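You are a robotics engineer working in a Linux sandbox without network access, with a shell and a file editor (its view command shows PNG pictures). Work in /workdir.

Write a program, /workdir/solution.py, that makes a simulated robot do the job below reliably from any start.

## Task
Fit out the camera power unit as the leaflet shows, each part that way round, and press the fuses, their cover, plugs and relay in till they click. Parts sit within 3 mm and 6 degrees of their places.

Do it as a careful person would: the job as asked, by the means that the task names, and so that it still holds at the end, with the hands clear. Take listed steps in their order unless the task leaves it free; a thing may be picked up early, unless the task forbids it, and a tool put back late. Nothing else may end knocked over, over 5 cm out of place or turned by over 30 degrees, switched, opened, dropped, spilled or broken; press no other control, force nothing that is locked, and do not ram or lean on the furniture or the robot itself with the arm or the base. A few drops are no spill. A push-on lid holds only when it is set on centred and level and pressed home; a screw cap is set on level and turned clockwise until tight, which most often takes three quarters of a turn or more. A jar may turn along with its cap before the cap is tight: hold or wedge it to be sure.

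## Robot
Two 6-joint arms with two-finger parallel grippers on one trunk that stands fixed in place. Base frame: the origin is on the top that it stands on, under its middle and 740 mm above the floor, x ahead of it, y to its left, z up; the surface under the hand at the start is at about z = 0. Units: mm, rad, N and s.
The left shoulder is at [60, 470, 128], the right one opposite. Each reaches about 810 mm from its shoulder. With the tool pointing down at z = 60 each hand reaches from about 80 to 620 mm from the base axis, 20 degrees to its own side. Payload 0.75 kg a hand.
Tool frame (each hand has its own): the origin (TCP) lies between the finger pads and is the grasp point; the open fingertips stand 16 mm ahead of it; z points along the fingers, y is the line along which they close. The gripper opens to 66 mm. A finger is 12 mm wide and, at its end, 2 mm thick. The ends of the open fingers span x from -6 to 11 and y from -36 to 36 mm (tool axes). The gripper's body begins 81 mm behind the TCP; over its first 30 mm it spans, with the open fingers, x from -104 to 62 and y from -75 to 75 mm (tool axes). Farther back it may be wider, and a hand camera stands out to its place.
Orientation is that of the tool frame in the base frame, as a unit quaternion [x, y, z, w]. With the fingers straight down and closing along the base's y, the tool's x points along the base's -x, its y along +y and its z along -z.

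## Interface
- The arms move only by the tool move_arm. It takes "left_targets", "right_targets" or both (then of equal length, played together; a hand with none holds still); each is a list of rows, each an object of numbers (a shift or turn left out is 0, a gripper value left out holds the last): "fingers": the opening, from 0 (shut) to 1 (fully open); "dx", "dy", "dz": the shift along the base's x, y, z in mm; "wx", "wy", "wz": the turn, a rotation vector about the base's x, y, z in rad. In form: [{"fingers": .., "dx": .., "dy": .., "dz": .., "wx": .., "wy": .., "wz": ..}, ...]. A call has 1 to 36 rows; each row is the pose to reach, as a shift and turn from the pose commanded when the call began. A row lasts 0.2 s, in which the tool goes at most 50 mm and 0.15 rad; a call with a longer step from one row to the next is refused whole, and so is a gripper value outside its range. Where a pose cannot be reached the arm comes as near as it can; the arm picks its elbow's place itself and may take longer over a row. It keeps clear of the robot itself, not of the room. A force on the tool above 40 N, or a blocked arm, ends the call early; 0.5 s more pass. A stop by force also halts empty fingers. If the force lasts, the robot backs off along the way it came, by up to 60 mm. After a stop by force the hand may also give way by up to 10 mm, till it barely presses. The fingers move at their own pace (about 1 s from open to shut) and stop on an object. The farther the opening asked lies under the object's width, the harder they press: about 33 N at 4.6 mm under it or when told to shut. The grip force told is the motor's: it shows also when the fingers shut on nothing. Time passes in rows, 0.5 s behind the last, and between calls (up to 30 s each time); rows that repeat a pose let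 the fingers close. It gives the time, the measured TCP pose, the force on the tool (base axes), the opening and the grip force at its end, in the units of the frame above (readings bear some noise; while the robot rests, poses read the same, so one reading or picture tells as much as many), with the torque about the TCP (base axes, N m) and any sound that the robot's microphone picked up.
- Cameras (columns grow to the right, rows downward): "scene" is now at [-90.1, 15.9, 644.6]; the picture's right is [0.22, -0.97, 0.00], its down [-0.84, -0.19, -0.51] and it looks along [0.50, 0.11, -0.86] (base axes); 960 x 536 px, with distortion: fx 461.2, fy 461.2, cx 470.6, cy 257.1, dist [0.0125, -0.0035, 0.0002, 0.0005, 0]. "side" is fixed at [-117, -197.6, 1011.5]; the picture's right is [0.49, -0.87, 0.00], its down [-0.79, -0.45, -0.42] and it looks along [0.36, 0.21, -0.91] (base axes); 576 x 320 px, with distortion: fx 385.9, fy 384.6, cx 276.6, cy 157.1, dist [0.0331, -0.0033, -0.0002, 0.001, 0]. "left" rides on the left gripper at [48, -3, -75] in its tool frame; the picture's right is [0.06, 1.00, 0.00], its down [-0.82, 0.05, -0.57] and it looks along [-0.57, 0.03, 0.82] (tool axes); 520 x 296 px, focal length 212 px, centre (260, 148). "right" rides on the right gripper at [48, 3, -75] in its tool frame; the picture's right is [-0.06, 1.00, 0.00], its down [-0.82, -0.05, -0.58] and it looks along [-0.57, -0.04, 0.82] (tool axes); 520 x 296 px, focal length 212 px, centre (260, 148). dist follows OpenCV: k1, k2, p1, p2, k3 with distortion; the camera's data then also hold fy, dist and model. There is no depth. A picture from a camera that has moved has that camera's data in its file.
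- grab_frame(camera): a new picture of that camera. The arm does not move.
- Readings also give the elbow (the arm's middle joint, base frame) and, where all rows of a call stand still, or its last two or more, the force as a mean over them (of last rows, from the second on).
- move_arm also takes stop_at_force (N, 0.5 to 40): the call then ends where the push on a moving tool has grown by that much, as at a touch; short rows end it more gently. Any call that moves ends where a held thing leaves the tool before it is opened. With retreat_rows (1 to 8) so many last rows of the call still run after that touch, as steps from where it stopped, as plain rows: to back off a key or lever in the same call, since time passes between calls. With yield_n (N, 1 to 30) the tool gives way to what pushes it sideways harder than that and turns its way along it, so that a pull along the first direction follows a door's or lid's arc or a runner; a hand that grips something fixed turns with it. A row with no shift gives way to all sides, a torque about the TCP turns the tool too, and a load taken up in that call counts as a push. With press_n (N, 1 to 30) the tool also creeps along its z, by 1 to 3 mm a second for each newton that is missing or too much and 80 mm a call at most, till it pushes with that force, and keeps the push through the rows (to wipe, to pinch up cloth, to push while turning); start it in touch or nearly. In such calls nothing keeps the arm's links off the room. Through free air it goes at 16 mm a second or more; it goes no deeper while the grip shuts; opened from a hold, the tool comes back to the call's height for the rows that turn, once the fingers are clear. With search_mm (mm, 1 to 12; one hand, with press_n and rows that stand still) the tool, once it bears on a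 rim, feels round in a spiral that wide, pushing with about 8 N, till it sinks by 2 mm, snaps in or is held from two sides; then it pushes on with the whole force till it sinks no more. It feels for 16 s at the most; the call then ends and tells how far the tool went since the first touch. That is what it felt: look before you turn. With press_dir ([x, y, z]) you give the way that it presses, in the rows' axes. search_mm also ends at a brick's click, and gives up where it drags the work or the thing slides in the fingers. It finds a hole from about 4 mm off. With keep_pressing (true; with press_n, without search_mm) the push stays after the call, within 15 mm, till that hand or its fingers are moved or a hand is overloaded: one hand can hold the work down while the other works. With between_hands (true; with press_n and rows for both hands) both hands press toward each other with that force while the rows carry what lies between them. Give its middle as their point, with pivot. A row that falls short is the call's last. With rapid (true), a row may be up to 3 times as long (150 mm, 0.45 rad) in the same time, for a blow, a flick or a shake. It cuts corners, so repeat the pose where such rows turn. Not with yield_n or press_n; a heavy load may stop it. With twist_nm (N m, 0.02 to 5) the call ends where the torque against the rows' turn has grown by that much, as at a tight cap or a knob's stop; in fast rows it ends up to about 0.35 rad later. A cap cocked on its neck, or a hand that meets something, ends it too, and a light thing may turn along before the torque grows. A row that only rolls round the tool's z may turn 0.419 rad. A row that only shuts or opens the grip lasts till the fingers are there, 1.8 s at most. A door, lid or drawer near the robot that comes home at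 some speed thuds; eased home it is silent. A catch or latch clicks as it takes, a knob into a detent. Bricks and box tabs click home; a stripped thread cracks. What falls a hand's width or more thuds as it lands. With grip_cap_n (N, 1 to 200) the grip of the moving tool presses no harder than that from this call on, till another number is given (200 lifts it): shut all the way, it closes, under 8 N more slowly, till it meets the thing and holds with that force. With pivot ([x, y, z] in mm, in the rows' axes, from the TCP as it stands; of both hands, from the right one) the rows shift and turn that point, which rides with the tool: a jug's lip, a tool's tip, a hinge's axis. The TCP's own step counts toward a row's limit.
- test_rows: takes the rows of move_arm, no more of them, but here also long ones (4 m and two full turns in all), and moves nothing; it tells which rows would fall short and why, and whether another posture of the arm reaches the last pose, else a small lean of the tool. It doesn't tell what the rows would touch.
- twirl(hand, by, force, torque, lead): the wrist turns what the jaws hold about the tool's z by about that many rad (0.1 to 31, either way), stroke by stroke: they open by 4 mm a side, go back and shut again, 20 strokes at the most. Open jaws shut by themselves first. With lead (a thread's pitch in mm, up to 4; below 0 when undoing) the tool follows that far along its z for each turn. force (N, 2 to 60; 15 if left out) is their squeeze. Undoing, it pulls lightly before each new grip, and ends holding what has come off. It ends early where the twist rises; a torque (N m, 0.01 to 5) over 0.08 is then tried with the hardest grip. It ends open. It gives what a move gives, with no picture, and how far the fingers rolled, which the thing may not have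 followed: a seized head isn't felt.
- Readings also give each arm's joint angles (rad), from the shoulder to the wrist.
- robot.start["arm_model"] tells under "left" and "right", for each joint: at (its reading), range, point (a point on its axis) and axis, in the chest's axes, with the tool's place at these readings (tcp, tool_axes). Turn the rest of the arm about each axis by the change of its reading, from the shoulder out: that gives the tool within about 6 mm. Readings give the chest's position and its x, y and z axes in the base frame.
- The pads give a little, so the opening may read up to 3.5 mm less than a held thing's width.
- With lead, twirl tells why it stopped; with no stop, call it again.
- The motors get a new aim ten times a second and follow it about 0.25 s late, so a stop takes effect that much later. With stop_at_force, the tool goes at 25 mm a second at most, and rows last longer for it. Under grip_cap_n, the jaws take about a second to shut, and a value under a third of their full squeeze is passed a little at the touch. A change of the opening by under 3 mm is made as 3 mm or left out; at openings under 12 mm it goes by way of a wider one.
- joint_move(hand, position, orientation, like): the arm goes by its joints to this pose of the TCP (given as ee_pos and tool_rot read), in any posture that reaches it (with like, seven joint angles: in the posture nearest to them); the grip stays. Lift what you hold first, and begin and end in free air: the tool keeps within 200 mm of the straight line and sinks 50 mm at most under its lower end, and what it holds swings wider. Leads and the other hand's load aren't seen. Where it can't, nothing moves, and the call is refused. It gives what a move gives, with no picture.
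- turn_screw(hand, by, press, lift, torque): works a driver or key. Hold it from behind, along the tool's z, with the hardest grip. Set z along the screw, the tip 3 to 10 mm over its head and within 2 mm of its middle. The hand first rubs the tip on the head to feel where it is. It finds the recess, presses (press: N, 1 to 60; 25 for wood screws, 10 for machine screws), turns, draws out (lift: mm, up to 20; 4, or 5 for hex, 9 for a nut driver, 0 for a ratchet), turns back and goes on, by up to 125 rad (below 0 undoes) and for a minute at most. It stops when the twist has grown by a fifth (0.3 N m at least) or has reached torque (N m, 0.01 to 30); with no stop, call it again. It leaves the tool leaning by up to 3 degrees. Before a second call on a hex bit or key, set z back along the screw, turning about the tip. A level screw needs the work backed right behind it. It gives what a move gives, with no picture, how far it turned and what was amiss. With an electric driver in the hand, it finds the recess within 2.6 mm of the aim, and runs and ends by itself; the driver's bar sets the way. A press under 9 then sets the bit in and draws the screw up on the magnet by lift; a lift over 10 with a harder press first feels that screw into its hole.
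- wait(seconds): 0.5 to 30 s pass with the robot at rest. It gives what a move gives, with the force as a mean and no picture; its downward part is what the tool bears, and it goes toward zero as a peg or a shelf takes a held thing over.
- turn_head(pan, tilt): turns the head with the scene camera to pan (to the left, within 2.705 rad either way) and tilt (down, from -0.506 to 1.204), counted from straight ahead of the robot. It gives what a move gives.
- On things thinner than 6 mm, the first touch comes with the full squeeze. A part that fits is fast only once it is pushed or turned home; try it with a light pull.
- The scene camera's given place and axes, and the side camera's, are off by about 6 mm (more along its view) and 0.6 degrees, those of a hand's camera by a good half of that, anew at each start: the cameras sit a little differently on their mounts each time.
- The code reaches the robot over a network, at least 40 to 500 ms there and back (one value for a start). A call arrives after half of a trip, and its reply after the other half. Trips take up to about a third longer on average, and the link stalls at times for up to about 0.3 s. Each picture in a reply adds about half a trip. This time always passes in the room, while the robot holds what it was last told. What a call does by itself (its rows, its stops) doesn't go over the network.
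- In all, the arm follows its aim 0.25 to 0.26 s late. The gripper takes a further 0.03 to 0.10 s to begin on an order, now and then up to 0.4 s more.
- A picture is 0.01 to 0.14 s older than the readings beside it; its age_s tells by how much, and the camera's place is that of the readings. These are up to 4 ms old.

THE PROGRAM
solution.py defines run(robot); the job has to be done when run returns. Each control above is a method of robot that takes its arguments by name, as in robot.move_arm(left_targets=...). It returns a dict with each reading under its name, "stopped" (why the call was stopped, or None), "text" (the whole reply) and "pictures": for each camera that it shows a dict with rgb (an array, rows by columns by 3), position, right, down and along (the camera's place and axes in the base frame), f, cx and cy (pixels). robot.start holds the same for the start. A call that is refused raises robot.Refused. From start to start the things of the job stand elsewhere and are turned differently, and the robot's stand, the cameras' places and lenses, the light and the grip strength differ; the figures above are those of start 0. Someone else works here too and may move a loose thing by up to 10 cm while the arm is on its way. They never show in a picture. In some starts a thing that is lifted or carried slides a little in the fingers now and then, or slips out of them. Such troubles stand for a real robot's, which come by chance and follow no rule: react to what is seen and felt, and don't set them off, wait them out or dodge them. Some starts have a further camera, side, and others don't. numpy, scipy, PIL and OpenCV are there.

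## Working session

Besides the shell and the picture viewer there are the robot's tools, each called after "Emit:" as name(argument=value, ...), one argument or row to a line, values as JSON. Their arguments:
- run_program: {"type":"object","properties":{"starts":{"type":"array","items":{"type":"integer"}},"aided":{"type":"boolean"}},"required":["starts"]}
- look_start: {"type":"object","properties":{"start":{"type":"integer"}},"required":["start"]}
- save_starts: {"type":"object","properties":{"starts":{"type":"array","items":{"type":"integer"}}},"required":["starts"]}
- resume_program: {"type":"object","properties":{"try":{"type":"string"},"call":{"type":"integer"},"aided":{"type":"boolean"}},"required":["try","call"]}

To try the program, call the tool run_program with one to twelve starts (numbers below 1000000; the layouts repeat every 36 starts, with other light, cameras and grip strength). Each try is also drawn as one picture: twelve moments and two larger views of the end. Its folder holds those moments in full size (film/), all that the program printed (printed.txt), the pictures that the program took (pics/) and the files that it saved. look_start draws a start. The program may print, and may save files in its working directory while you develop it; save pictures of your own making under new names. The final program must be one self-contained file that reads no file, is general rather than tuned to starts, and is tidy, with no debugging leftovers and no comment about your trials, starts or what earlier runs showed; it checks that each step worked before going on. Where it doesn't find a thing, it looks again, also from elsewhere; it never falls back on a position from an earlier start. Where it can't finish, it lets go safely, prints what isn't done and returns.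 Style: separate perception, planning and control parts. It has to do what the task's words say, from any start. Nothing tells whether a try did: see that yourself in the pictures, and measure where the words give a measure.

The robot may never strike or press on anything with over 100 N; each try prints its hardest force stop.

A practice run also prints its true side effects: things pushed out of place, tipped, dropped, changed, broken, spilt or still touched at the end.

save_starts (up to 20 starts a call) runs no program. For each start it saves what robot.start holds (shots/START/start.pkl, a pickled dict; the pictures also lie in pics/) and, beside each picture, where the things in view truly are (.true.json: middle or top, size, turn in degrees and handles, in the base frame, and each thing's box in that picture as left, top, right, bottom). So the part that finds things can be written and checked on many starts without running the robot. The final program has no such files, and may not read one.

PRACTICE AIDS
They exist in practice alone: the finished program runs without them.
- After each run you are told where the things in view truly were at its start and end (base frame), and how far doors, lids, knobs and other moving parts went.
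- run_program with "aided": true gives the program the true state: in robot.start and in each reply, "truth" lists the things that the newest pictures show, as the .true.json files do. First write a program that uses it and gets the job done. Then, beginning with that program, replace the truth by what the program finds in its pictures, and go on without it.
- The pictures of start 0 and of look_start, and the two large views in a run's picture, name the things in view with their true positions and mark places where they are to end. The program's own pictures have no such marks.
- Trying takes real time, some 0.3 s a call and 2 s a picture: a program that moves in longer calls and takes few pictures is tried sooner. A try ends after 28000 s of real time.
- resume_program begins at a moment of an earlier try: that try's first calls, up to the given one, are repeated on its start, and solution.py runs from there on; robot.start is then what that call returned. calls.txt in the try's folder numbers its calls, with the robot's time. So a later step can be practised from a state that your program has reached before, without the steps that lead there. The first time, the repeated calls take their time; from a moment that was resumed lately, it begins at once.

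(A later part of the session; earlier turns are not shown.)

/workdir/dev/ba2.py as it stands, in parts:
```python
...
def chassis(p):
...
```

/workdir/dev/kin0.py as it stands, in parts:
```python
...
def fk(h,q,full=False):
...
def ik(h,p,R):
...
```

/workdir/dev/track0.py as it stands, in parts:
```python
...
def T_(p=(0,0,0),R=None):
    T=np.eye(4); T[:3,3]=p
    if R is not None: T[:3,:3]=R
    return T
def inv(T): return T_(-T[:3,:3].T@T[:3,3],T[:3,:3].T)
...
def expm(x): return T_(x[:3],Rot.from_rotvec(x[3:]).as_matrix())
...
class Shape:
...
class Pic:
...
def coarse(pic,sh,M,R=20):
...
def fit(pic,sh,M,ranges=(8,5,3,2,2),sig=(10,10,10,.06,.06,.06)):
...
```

View /workdir/view/a.png

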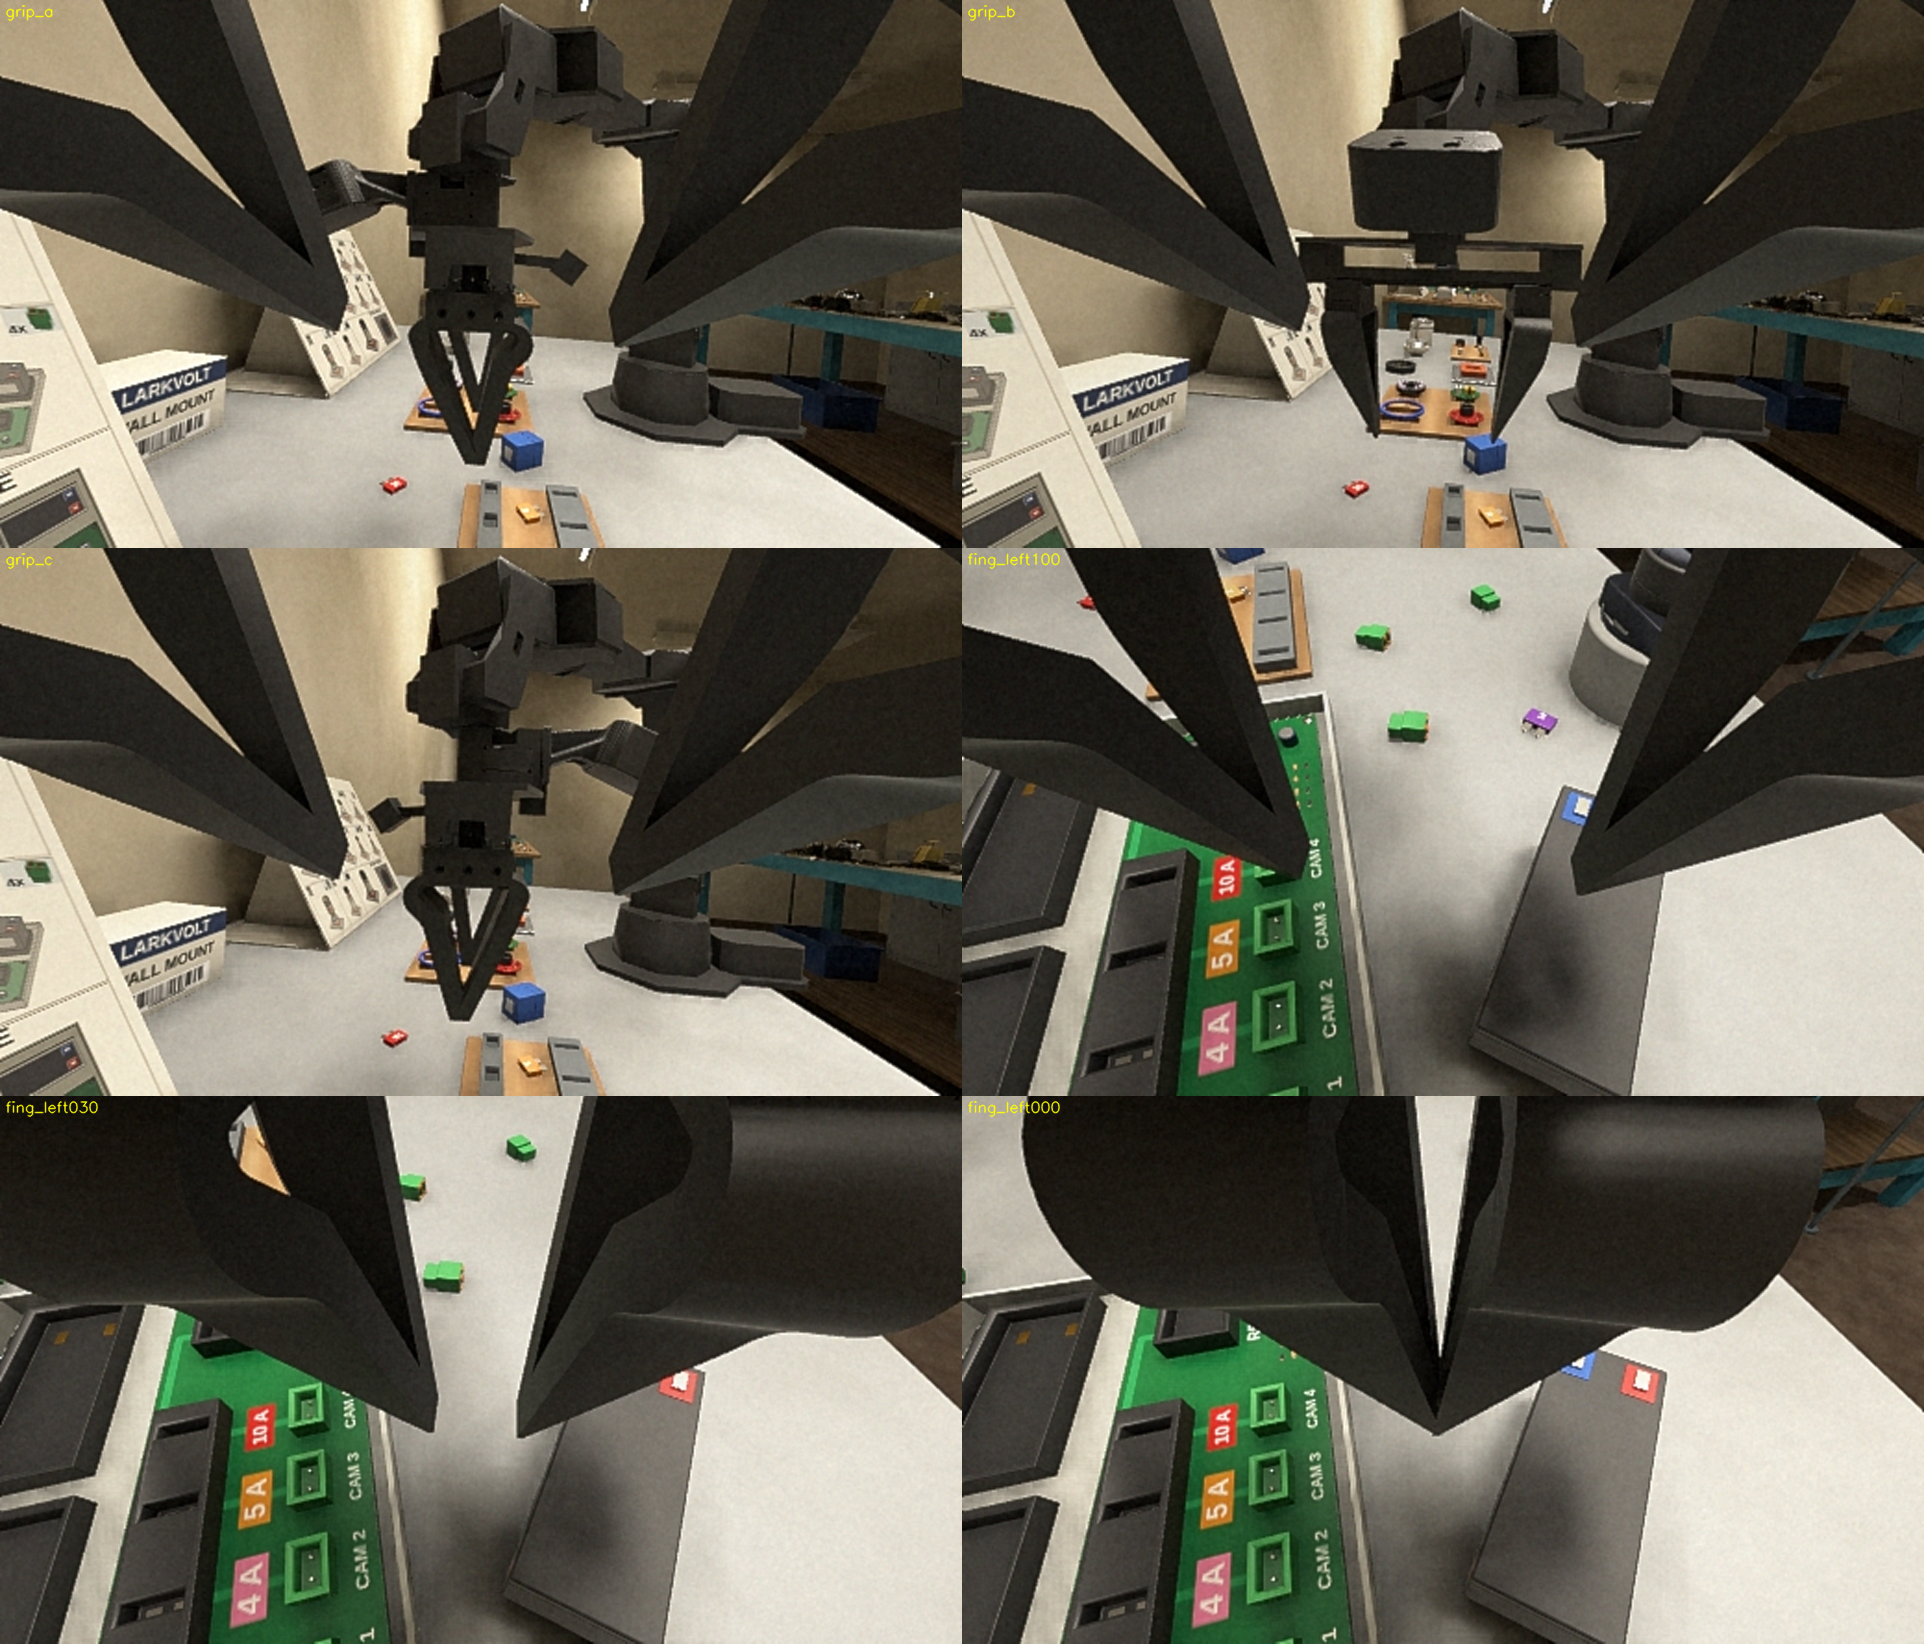

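```bash
cd /workdir; cat > dev/an4.py <<'E'
import sys,pickle,glob,os; sys.path.insert(0,'/workdir/dev')
from track0 import *
from kin0 import *
from kin0 import _rz,_ry
from ba2 import chassis,bundle
from scipy.optimize import least_squares
np.set_printoptions(precision=2,suppress=True,linewidth=200)
par,_=pickle.load(open('/workdir/dev/ba2.pkl','rb')); sh=Shape(chassis(par)); W=T_((313,100,0))
if not os.path.exists('/workdir/dev/an4.pkl'):
    R={}
    for s in (9,11,15,16,19,22):
      for h in('left','right'):
        D=[pickle.load(open(f,'rb')) for f in sorted(glob.glob(f'/workdir/runs/007_start{s}/ch_{h}*.pkl'))]
        mx=np.percentile([d['pic']['rgb'].max(2) for d in D],85,axis=0); mask=cv2.dilate((mx<95).astype('u1'),np.ones((9,9))); L=[]
        for d in D:
            p=Pic(d['pic'],mask); M,o=fit(p,sh,coarse(p,sh,inv(p.T)@W,30)); r=d['read']
            L.append((ik(h,np.array(r[h+'_ee_pos']),Rot.from_quat(r[h+'_tool_rot']).as_matrix()),W@inv(M),o['good'],p,M))
        R[s,h]=L
    pickle.dump(R,open('/workdir/dev/an4.pkl','wb'))
R=pickle.load(open('/workdir/dev/an4.pkl','rb'))
def mount(h):
    g=1 if h=='left' else -1
    z=np.array([-0.5745,0.0345*g,0.8178]); z/=np.linalg.norm(z); x=np.array([0.061*g,0.998,0.0]); x-=z*(x@z); x/=np.linalg.norm(x)
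    return T_([47.9,-2.7*g,-75.0],np.c_[x,np.cross(z,x),z])
def grav(h,q):
    p,R,J=fk(h,q,True); c=p-R[:,2]*110-R[:,0]*8
    t=np.array([(J[:3,j]+np.cross(J[3:,j],c-p))[2] for j in range(6)])*-.001*9.8*0.9
    re=300*np.sin(q[1])+60*np.cos(q[1]); rw=300*np.cos(q[1]+q[2]-np.pi/2)
    t[1]+=.0098*(1.0*(re+rw/2)+.8*.6*re); t[2]+=.0098*1.0*rw/2
    return t
if __name__=='__main__':
  out={}
  for (s,h),L in R.items():
    L=[l for l in L if l[2]>.55]; X0=mount(h); G=[grav(h,l[0]) for l in L]
    def res(x):
        o=[]
        for (q,Tv,*_),g in zip(L,G):
            A=expm(np.r_[x[6:8],0,0,0,0])@T_(*fk(h,q+x[8:14]+x[14:20]*g+x[20:26]*np.tanh(g/.03)))@expm(x[:6]); B=Tv@inv(X0)
            o.append(np.r_[B[:3,3]-A[:3,3],Rot.from_matrix(B[:3,:3]@A[:3,:3].T).as_rotvec()*57.3*2])
        return np.array(o)
    raw=res(np.zeros(26)); rr=[]
    for k1,k2 in((1e4,1e4),(10,1e4),(10,30)):
        f=least_squares(lambda x:np.r_[res(x).ravel(),x[6:8]*.1,x[8:14]*5,x[14:20]*k1,x[20:]*k2,x[3:6]*30],np.zeros(26),loss='soft_l1'); rr.append(res(f.x).std(0))
        if k2>100 and k1<100: x=f.x
    out[s,h]=x
    print(s,h[0],len(L),'raw %.1fmm %.1fdeg'%(np.linalg.norm(raw[:,:3],axis=1).mean(),np.linalg.norm(raw[:,3:],axis=1).mean()/2),'rms',np.array([np.linalg.norm(r[:3]) for r in rr]),'m',x[:3],x[3:6]*57.3,'b',x[6:8],'off',x[8:14]*57.3,'fl',x[15:19]*57.3)
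  pickle.dump(out,open('/workdir/dev/an4b.pkl','wb'))
E
python3 dev/an4.py
cat > dev/an5.py <<'E'
import sys,pickle; sys.path.insert(0,'/workdir/dev')
from kin0 import *
from an4 import grav
np.set_printoptions(precision=1,suppress=True,linewidth=200)
for s in (9,11,15,16,19,22):
    log=pickle.load(open(f'/workdir/runs/007_start{s}/log.pkl','rb')); rows=[]
    for kind,h,(p,R),r in log:
        if h!='left': continue
        qc=ik(h,p,R); qm=ik(h,np.array(r[h+'_ee_pos']),Rot.from_quat(r[h+'_tool_rot']).as_matrix())
        _,_,J=fk(h,qm,True); J=J.copy(); J[:3]/=1000
        rows.append((kind,qc,qm,J.T@np.r_[r[h+'_wrist_force'],r[h+'_ft_torque']],grav(h,qm),r['clock']))
    E=np.array([r[2]-r[1] for r in rows]); TQ=np.array([r[3] for r in rows]); G=np.array([r[4] for r in rows]); QC=np.array([r[1] for r in rows])
    print('start',s)
    for j in range(6):
        A=np.c_[TQ[:,j],G[:,j],np.ones(len(E))]; k=np.linalg.lstsq(A,E[:,j],rcond=None)[0]
        d=np.diff(QC[:,j],prepend=QC[0,j]); big=abs(d)>.06; B=np.c_[-np.sign(d),G[:,j],np.ones(len(E))][big]; k2=np.linalg.lstsq(B,E[big,j],rcond=None)[0]
        if s in(9,11,15): print('  j',j,'e=',k*1e3,'res %.1f'%(1e3*np.std(E[:,j]-A@k)),' | big moves w,g,c',k2*1e3,'res %.1f'%(1e3*np.std(E[big,j]-B@k2)))
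        else: print('  w%d %.1f'%(j,k2[0]*1e3),end='')
    if s==11:
        for i,r in enumerate(rows):
            if r[0] in('step','wait'): print(r[0],'dcmd',(r[1]-rows[i-1][1])*1e3,'dq',(r[2]-rows[i-1][2])*1e3,'err',E[i]*1e3)
E
python3 dev/an5.py
```

```text
9 l 14 raw 5.7mm 1.9deg rms [0.71 0.69 0.68] m [-3.91  0.94 -0.68] [-0.15 -0.22  0.02] b [-4.28 -0.1 ] off [-0.65  0.08 -0.08  1.7  -1.28 -0.82] fl [ 0.01  0.02 -0.71 -0.25]
9 r 14 raw 8.6mm 4.1deg rms [4.38 4.   3.95] m [-4.52 -1.62  6.5 ] [ 0.4   0.01 -0.1 ] b [0.26 1.68] off [-0.06 -1.79  1.46 -0.3  -0.58 -3.9 ] fl [ 0.12 -0.08 -0.45  0.06]
11 l 14 raw 5.3mm 1.1deg rms [0.42 0.43 0.43] m [ 1.57 -1.31  4.82] [ 0.08  0.02 -0.04] b [1.38 0.05] off [ 0.17  0.05 -0.16 -0.28  0.28  1.27] fl [ 0.    0.03 -0.35 -0.24]
11 r 14 raw 4.5mm 1.8deg rms [0.41 0.4  0.38] m [-2.48 -0.34 -0.96] [ 0.44 -0.02 -0.03] b [ 2.71 -2.05] off [-0.56 -0.15  0.3   1.94  0.54 -1.23] fl [ 0.   -0.05 -0.25 -0.24]
15 l 12 raw 7.2mm 3.3deg rms [0.43 0.43 0.41] m [-5.61 -1.51  3.16] [ 0.12 -0.26  0.09] b [-0.93  2.48] off [-0.18  0.2  -0.38  1.33 -0.46 -3.42] fl [-0.01  0.06 -0.62 -0.42]
15 r 12 raw 6.3mm 1.9deg rms [0.56 0.52 0.46] m [ 5.24  4.08 -0.02] [ 0.13 -0.22 -0.04] b [-1.6   0.38] off [ 0.07 -0.5  -0.82 -0.08 -0.74 -1.53] fl [ 0.02  0.26  0.04 -0.32]
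16 l 10 raw 6.6mm 1.4deg rms [3.34 3.22 3.23] m [ 3.61  1.5  -5.76] [ 0.09  0.3  -0.02] b [-2.62 -0.58] off [-0.12 -0.51  1.71  0.34 -1.36  0.74] fl [ 0.03 -0.3  -1.01  0.  ]
16 r 14 raw 9.4mm 4.1deg rms [1.33 1.33 1.31] m [-2.46 -1.2   1.21] [ 0.13  0.08 -0.08] b [-9.51  1.31] off [ 0.05  0.37 -0.26 -0.84 -2.36 -3.05] fl [-0.03  0.08 -0.41 -0.42]
19 l 14 raw 3.8mm 3.5deg rms [0.72 0.72 0.72] m [ 0.21 -2.13 -3.61] [-0.28 -0.49  0.03] b [-0.49 -1.97] off [ 0.64  0.66  0.56 -2.31  0.01 -0.92] fl [-0.02 -0.18 -0.69 -0.36]
19 r 14 raw 8.0mm 1.6deg rms [0.71 0.7  0.68] m [ 0.58 -1.11 -3.2 ] [-0.01  0.53 -0.02] b [3.76 0.24] off [-0.2  -0.4  -0.29  0.24  1.39 -0.78] fl [ 0.01  0.12 -0.14 -0.5 ]
22 l 14 raw 2.2mm 0.5deg rms [0.54 0.51 0.51] m [-0.77 -0.37 -1.51] [ 0.23 -0.02  0.01] b [-1.32 -0.55] off [ 0.05  0.2   0.14 -0.22 -0.   -0.28] fl [ 0.01 -0.1  -0.36 -0.11]
22 r 12 raw 8.5mm 3.2deg rms [4.19 4.14 4.11] m [-3.19  0.25  4.37] [-0.01 -0.12  0.06] b [-6.39  4.61] off [ 0.23  0.53  0.52 -2.51 -0.8   2.35] fl [-0.03 -0.12  0.3   0.61]
start 9
  j 0 e= [1.1 0.  0.1] res 3.4  | big moves w,g,c [3.1 0.  0.5] res 1.8
  j 1 e= [0.6 1.8 4.8] res 16.1  | big moves w,g,c [17.6  3.5 -7.4] res 9.8
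  j 2 e= [  1.7   5.9 -18.8] res 3.8  | big moves w,g,c [10.   0.4  4.2] res 3.6
  j 3 e= [ 0.4 26.3 -0.8] res 3.3  | big moves w,g,c [ 1.4 27.3 -3. ] res 2.6
  j 4 e= [-0.7 15.8  1.5] res 3.8  | big moves w,g,c [4.1 2.6 1.6] res 2.4
  j 5 e= [ 37.4 -82.3   1.2] res 4.9  | big moves w,g,c [ 5.3 13.4  1.2] res 3.8
start 11
  j 0 e= [ 0.6  0.  -1.5] res 3.7  | big moves w,g,c [ 3.1  0.  -0.8] res 2.7
  j 1 e= [2.2 1.7 2.5] res 16.4  | big moves w,g,c [17.   3.1 -4.6] res 10.8
  j 2 e= [ 1.7  4.  -7.9] res 3.2  | big moves w,g,c [  8.5 -11.2  49.8] res 2.2
  j 3 e= [ 2.  18.7 -0.3] res 3.0  | big moves w,g,c [ 2.6 19.  -1.8] res 1.9
  j 4 e= [-0.6 21.  -1. ] res 4.4  | big moves w,g,c [5.8 7.8 0.9] res 2.4
  j 5 e= [38.3 -0.4 -1. ] res 4.0  | big moves w,g,c [ 3.9 68.2 -1.1] res 2.6
step dcmd [0. 0. 0. 0. 0. 0.] dq [ 0.2 -0.6  0.5 -0.9 -1.7  5. ] err [-0.8 -1.2 15.3  0.2 -0.7  0.3]
step dcmd [-36.   14.5 -35.8  10.1  16.3 -18.8] dq [-34.8  16.6 -35.5   4.4  14.5 -18.5] err [ 0.4  0.9 15.7 -5.5 -2.6  0.6]
wait dcmd [0. 0. 0. 0. 0. 0.] dq [-0.7 -0.4 -0.9  1.  -1.4 -1. ] err [-0.3  0.6 14.8 -4.5 -4.  -0.4]
step dcmd [ 36.  -48.   74.2  -3.9 -48.   55.7] dq [ 27.6 -11.3  59.   -0.5 -40.7  43.7] err [ -8.6  37.3  -0.4  -1.1   3.3 -12.4]
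step dcmd [ -0.   33.5 -38.3  -6.3  31.7 -36.9] dq [  3.8  -0.2 -22.3  -3.   26.2 -24.6] err [-4.9  3.5 15.6  2.1 -2.2 -0. ]
step dcmd [-34.5 -25.7   4.2 -17.6   3.3  21.4] dq [-26.8  -0.1  -0.8 -18.3   2.8  18.2] err [ 2.9 29.1 10.6  1.4 -2.7 -3.2]
step dcmd [ 29.  -16.3 -35.   54.7 -43.7 -47.7] dq [ 21.  -11.2 -30.1  51.9 -32.  -44.1] err [-5.2 34.2 15.5 -1.3  9.   0.3]
wait dcmd [0. 0. 0. 0. 0. 0.] dq [ 0.2 -2.7 -1.1  1.  -3.4 -0.2] err [-5.  31.6 14.5 -0.3  5.6  0.2]
step dcmd [  5.5  42.   30.8 -37.1  40.4  26.2] dq [  6.8   6.9  22.9 -33.9  23.6  19.8] err [ -3.7  -3.5   6.6   2.8 -11.1  -6.3]
step dcmd [ 26.5  -5.7 -32.7  12.6   8.6  38.8] dq [ 24.9   5.5 -27.1   7.1  17.7  41.4] err [-5.2  7.7 12.1 -2.7 -2.  -3.7]
step dcmd [-30.3 -25.6  47.4 -20.5 -38.9 -22.5] dq [-22.7  -1.4  33.  -15.1 -32.9 -15.7] err [ 2.4 31.9 -2.3  2.8  4.   3.1]
step dcmd [  3.9  31.3 -14.8   7.9  30.4 -16.3] dq [ -0.2   0.3   0.6   4.2  19.6 -19.6] err [-1.7  0.9 13.  -0.9 -6.7 -0.2]
wait dcmd [0. 0. 0. 0. 0. 0.] dq [ 0.2  0.8 -1.5  0.   0.7  0.2] err [-1.5  1.7 11.5 -0.9 -6.  -0. ]
step dcmd [-32.1  32.3 -29.1  27.5   3.3 -11.1] dq [-28.2  33.6 -28.1  23.7   8.  -11.6] err [ 2.4  3.  12.5 -4.7 -1.3 -0.6]
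step dcmd [ -9.5 -39.1  55.6   3.8  -9.5  25.2] dq [-10.3  -5.2  47.1   5.1 -10.6  20.3] err [ 1.6 36.9  4.  -3.4 -2.5 -5.4]
step dcmd [ 41.6   6.8 -26.5 -31.3   6.1 -14.1] dq [ 35.6   0.2 -14.1 -26.5  -0.5  -6.2] err [-4.4 30.3 16.4  1.4 -9.1  2.4]
step dcmd [-43.9   4.8 -20.3 -17.8  10.5 -33.7] dq [-37.4   0.6 -24.4 -14.6  16.4 -32.1] err [ 2.1 26.  12.4  4.5 -3.1  4. ]
wait dcmd [0. 0. 0. 0. 0. 0.] dq [-1.1 -0.8 -3.8  1.   2.  -1.5] err [ 1.  25.1  8.5  5.5 -1.1  2.5]
step dcmd [ 28.  -28.2  39.5  15.9  -1.7  -8.8] dq [ 24.6 -13.7  28.3   7.6  -0.  -10.3] err [-2.5 39.7 -2.7 -2.8  0.5  1. ]
step dcmd [ 15.9  23.4 -19.2   1.8  -8.7  42.5] dq [15.1 -1.1 -0.4  4.  -6.5 37. ] err [-3.2 15.1 16.1 -0.7  2.8 -4.6]
step dcmd [  8.1  33.7   3.9 -19.2  17.9   9.1] dq [  8.2  16.   -1.6 -13.7  12.7   7.7] err [-3.1 -2.5 10.6  4.9 -2.4 -5.9]
step dcmd [  6.5 -78.3   8.   56.5 -25.6 -35.5] dq [  8.1 -35.7  -0.   51.7 -22.9 -30.2] err [-1.5 40.1  2.6  0.   0.3 -0.6]
wait dcmd [0. 0. 0. 0. 0. 0.] dq [ 0.7 -1.3  0.8 -0.   0.5  0.7] err [-0.8 38.8  3.3  0.   0.8  0.1]
step dcmd [-14.5  44.6 -11.9 -37.4   7.8  26.4] dq [ -8.9   7.3   0.1 -36.3   0.9  24.7] err [ 4.9  1.5 15.3  1.1 -6.1 -1.6]
step dcmd [ 35.   -7.7 -26.  -24.1  30.2  34.2] dq [ 27.1   1.2 -25.1 -23.1  29.3  37.6] err [-3.  10.4 16.2  2.1 -7.   1.8]
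step dcmd [-62.6  38.9  -0.4  -8.9  -6.8 -55.1] dq [-55.5  28.5  -0.   -7.   -0.1 -53.7] err [ 4.1 -0.  16.6  3.9 -0.3  3.2]
step dcmd [ 27.6 -31.2  26.3  33.  -23.4  20.8] dq [ 20.3   2.3  11.9  27.4 -22.    9. ] err [-3.2 33.5  2.1 -1.7  1.1 -8.6]
wait dcmd [0. 0. 0. 0. 0. 0.] dq [ 0.7 -1.4  2.   0.  -0.7  0.7] err [-2.5 32.2  4.1 -1.6  0.4 -7.9]
step dcmd [  7.   32.  -38.   30.5 -16.6  25.9] dq [  8.8   2.1 -28.1  30.4 -11.4  34.6] err [-0.7  2.2 14.  -1.8  5.6  0.7]
step dcmd [-14.4   7.4  78.2 -32.7  25.5   2.7] dq [-11.5   5.9  61.9 -29.4  17.1   2.6] err [ 2.2  0.7 -2.4  1.5 -2.8  0.7]
start 15
  j 0 e= [0.2 0.  0.2] res 3.8  | big moves w,g,c [2.8 0.  0.8] res 3.0
  j 1 e= [3.1 2.  1.8] res 16.3  | big moves w,g,c [18.1  3.1 -4.5] res 8.7
  j 2 e= [ 2.  -6.6 31.1] res 3.2  | big moves w,g,c [10.7 -6.5 31.9] res 4.2
  j 3 e= [ 3.1 27.9 -1.1] res 3.9  | big moves w,g,c [ 3.8 20.1 -2. ] res 3.7
  j 4 e= [-1.  24.3 -0.1] res 5.0  | big moves w,g,c [6.3 4.  0.3] res 3.4
  j 5 e= [ 3.1 20.9  2.3] res 5.1  | big moves w,g,c [  2.2 119.3   3.5] res 4.0
start 16
  w0 3.3  w1 16.5  w2 10.5  w3 5.0  w4 6.5  w5 5.3start 19
  w0 2.3  w1 19.0  w2 11.1  w3 4.0  w4 5.3  w5 1.5start 22
  w0 2.3  w1 18.9  w2 10.9  w3 4.7  w4 7.3  w5 5.2
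```

```bash
cd /workdir; ls; ls dev runs; wc -l dev/*.py; cat dev/kin0.py dev/ex_base.py dev/ex_view.py
```

```text
dev
layouts.txt
pics
runs
shots
solution.py
start0
truthlib.py
view
dev:
an1.py
an2.py
an3.py
an4.pkl
an4.py
an4b.pkl
an5.py
ba1.pkl
ba1.py
ba2.pkl
ba2.py
ex1.py
ex2.py
ex3.py
ex4.py
ex_base.py
ex_view.py
kin0.py
mont.py
rect.py
track0.py

runs:
003_start2
004_start10
005_start10
006_start0
006_start3
006_start7
006_start8
007_start11
007_start15
007_start16
007_start19
007_start22
007_start9
   26 dev/an1.py
   29 dev/an2.py
   10 dev/an3.py
   47 dev/an4.py
   21 dev/an5.py
   44 dev/ba1.py
   51 dev/ba2.py
   17 dev/ex1.py
   40 dev/ex2.py
   35 dev/ex3.py
   35 dev/ex4.py
   39 dev/ex_base.py
   36 dev/ex_view.py
   36 dev/kin0.py
   18 dev/mont.py
   15 dev/rect.py
   93 dev/track0.py
  592 total
import numpy as np
from scipy.spatial.transform import Rotation as Rot
def _rx(a):
    c,s=np.cos(a),np.sin(a); return np.array([[1,0,0],[0,c,-s],[0,s,c]])
def _ry(a):
    c,s=np.cos(a),np.sin(a); return np.array([[c,0,s],[0,1,0],[-s,0,c]])
def _rz(a):
    c,s=np.cos(a),np.sin(a); return np.array([[c,-s,0],[s,c,0],[0,0,1]])
SH={'left':np.array([60,470,127.9]),'right':np.array([60,-470,127.9])}
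SG={'left':-1,'right':1}
TOOL=np.array([[0,0,1.],[0,1,0],[-1,0,0]])
LIM=np.array([[-3.054,3.054],[-1.815,1.2217],[0.035,3.106],[-3.054,3.054],[-1.8326,2.199],[-3.054,3.054]])
def q6(r,h):
    q=r[h+'_joint angles']; return np.array([q[0],q[1],q[3],q[4],q[5],q[6]])
def fk(h,q,full=False):
    g=SG[h]; p0=SH[h]
    R0=_rz(g*q[0]); R1=R0@_ry(q[1]); p2=p0+R1@[59.55,0,300]
    R2=R1@_ry(q[2]-np.pi/2); p3=p2+R2@[300,0,0]
    R3=R2@_rx(g*q[3]); R4=R3@_ry(q[4]); R5=R4@_rx(g*q[5]); p=p3+R4@[199.74,0,0]
    R=R5@TOOL
    if not full: return p,R
    ax=[g*R0[:,2],R0[:,1],R1[:,1],g*R2[:,0],R3[:,1],g*R4[:,0]]; pt=[p0,p0,p2,p3,p3,p3]
    J=np.array([np.r_[np.cross(a,p-o),a] for a,o in zip(ax,pt)]).T
    return p,R,J
def ik(h,p,R):
    g=SG[h]; w=p-199.74*R[:,2]-SH[h]
    a=np.arctan2(w[1],w[0]); r=np.hypot(w[0],w[1]); d=np.hypot(r,w[2]); L=np.hypot(59.55,300); off=np.arctan2(59.55,300)
    c=(L*L+d*d-9e4)/(2*L*d); c2=(L*L+9e4-d*d)/(600*L)
    if abs(c)>1 or abs(c2)>1: return None
    q1=np.pi/2-np.arctan2(w[2],r)-np.arccos(c)-off; q2=np.pi-np.arccos(c2)+off
    M=(_rz(a)@_ry(q1+q2-np.pi/2)).T@R@TOOL.T
    q4=np.arccos(np.clip(M[0,0],-1,1)); q3=np.arctan2(M[1,0],-M[2,0]); q5=np.arctan2(M[0,1],M[0,2])
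    return np.array([g*a,q1,q2,g*q3,q4,g*q5])
def ok(h,p,R,m=0.08):
    q=ik(h,np.array(p,float),R)
    return q is not None and np.all(q>LIM[:,0]+m) and np.all(q<LIM[:,1]-m) and q[2]>0.45 and q[4]>0.25
import numpy as np, cv2, time, pickle, os, sys
from scipy.spatial.transform import Rotation as Rot
np.set_printoptions(precision=2, suppress=True, linewidth=200)
DOWN=np.array([[-1.,0,0],[0,1,0],[0,0,-1]])
def rz(a): return Rot.from_rotvec([0,0,a]).as_matrix()
def ry(a): return Rot.from_rotvec([0,a,0]).as_matrix()
def rx(a): return Rot.from_rotvec([a,0,0]).as_matrix()
D=np.pi/180
class Ex:
    def __init__(s,robot):
        s.r=robot; s.last=robot.start; s.n=0; s.log=[]
        s.cmd={h:s.pose(h) for h in('left','right')}
    def pose(s,h): return np.array(s.last[h+'_ee_pos']),Rot.from_quat(s.last[h+'_tool_rot']).as_matrix()
    def go(s,h,p,R,fingers=None,step=35,astep=.11,hold=1,**kw):
        p=np.array(p,float)
        while True:
            p0,R0=s.cmd[h]; d=p-p0; w=Rot.from_matrix(R@R0.T).as_rotvec()
            n=int(max(1,np.ceil(max(np.linalg.norm(d)/step,np.linalg.norm(w)/astep))))
            m=min(n,36-hold); rows=[]
            for i in list(range(1,m+1))+[m]*hold:
                t=i/n; row=dict(zip(('dx','dy','dz','wx','wy','wz'),map(float,np.r_[d*t,w*t])))
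                if fingers is not None: row['fingers']=fingers
                rows.append(row)
            t0=time.time()
            s.last=s.r.move_arm(**{h+'_targets':rows},**kw)
            s.cmd[h]=(p0+d*m/n,Rot.from_rotvec(w*m/n).as_matrix()@R0)
            q,Q=s.pose(h)

            if s.last['stopped']: print(s.last['text'][:600]); s.cmd[h]=s.pose(h); break
            if m==n: break
        return s.last
    def snap(s,cam,name):
        t0=time.time()
        r=s.r.grab_frame(camera=cam); pic=r['pictures'][cam]
        cv2.imwrite(f'{name}.png',pic['rgb'][:,:,::-1])
        d={k:v for k,v in r.items() if k!='pictures'}; d['pic']=dict(pic); d['read']={k:v for k,v in s.last.items() if k!='pictures'}
        pickle.dump(d,open(f'{name}.pkl','wb'))

        return pic
def cam_mount(h):
    g=1 if h=='left' else -1
    z=np.array([-0.5745,0.0345*g,0.8178]); z/=np.linalg.norm(z); x=np.array([0.061*g,0.998,0.0]); x-=z*(x@z); x/=np.linalg.norm(x)
    return np.array([47.7,-2.75*g,-75.0]),np.c_[x,np.cross(z,x),z]
def view(h,target,R,dist,pix=(260,90)):
    c,C=cam_mount(h); v=np.array([(pix[0]-260)/211.6,(pix[1]-148)/211.6,1]); v/=np.linalg.norm(v)
    return np.array(target,float)-R@(c+dist*(C@v))
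HULL=np.array([[x,y,16] for x in(-6,11) for y in(-36,36)]+[[x,y,-81] for x in(-20,20) for y in(-75,75)]+[[-104,y,-92] for y in(-25,25)]+[[62,y,-66] for y in(-15,15)],float)
def low(p,R): return (p+HULL@R.T)[:,2].min()
def rows_for(e,h,poses,fingers=None):
    p0,R0=e.cmd[h]; rows=[]
    for p,R in poses:
        row=dict(zip(('dx','dy','dz','wx','wy','wz'),map(float,np.r_[p-p0,Rot.from_matrix(R@R0.T).as_rotvec()])))
        if fingers is not None: row['fingers']=fingers
        rows.append(row)
    return rows
def play(e,h,poses,fingers=None,**kw):
    while poses:
        k=1
        while k<min(36,len(poses)) and Rot.from_matrix(poses[k][1]@e.cmd[h][1].T).magnitude()<2.6: k+=1
        e.last=e.r.move_arm(**{h+'_targets':rows_for(e,h,poses[:k],fingers)},**kw); e.cmd[h]=poses[k-1]; poses=poses[k:]
        if e.last['stopped']: print('STOP',e.last['stopped'][:100]); e.cmd[h]=e.pose(h); return False
    return True
def travel(e,h,p,R,zmin=None,fingers=None):
    p=np.array(p,float); p0,R0=e.cmd[h]; q0=ik(h,p0,R0); q1=ik(h,p,R)
    P=[fk(h,q0+(q1-q0)*t) for t in np.linspace(0,1,101)]
    if zmin is not None:
        lift=np.array([max(0,zmin-low(*a)) for a in P])
        P=[(p0+[0,0,lift[0]*t],R0) for t in np.linspace(0,1,10)]+[(a[0]+[0,0,l],a[1]) for a,l in zip(P,lift)]+[(p+[0,0,lift[-1]*t],R) for t in np.linspace(1,0,10)]
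    out=[]; a=P[0]
    for i in range(1,len(P)):
        if np.linalg.norm(P[i][0]-a[0])>42 or Rot.from_matrix(P[i][1]@a[1].T).magnitude()>.13: out.append(P[i-1]); a=P[i-1]
    return play(e,h,out+[P[-1]],fingers)
PARK={'left':([300,400,230],rz(-.3)@DOWN),'right':([300,-400,230],rz(.3)@DOWN)}
def hull_pts(p,R):
    return p+np.r_[HULL,[[0,0,-100],[0,0,-150],[0,0,-200],[-104,0,-130]]]@R.T
```

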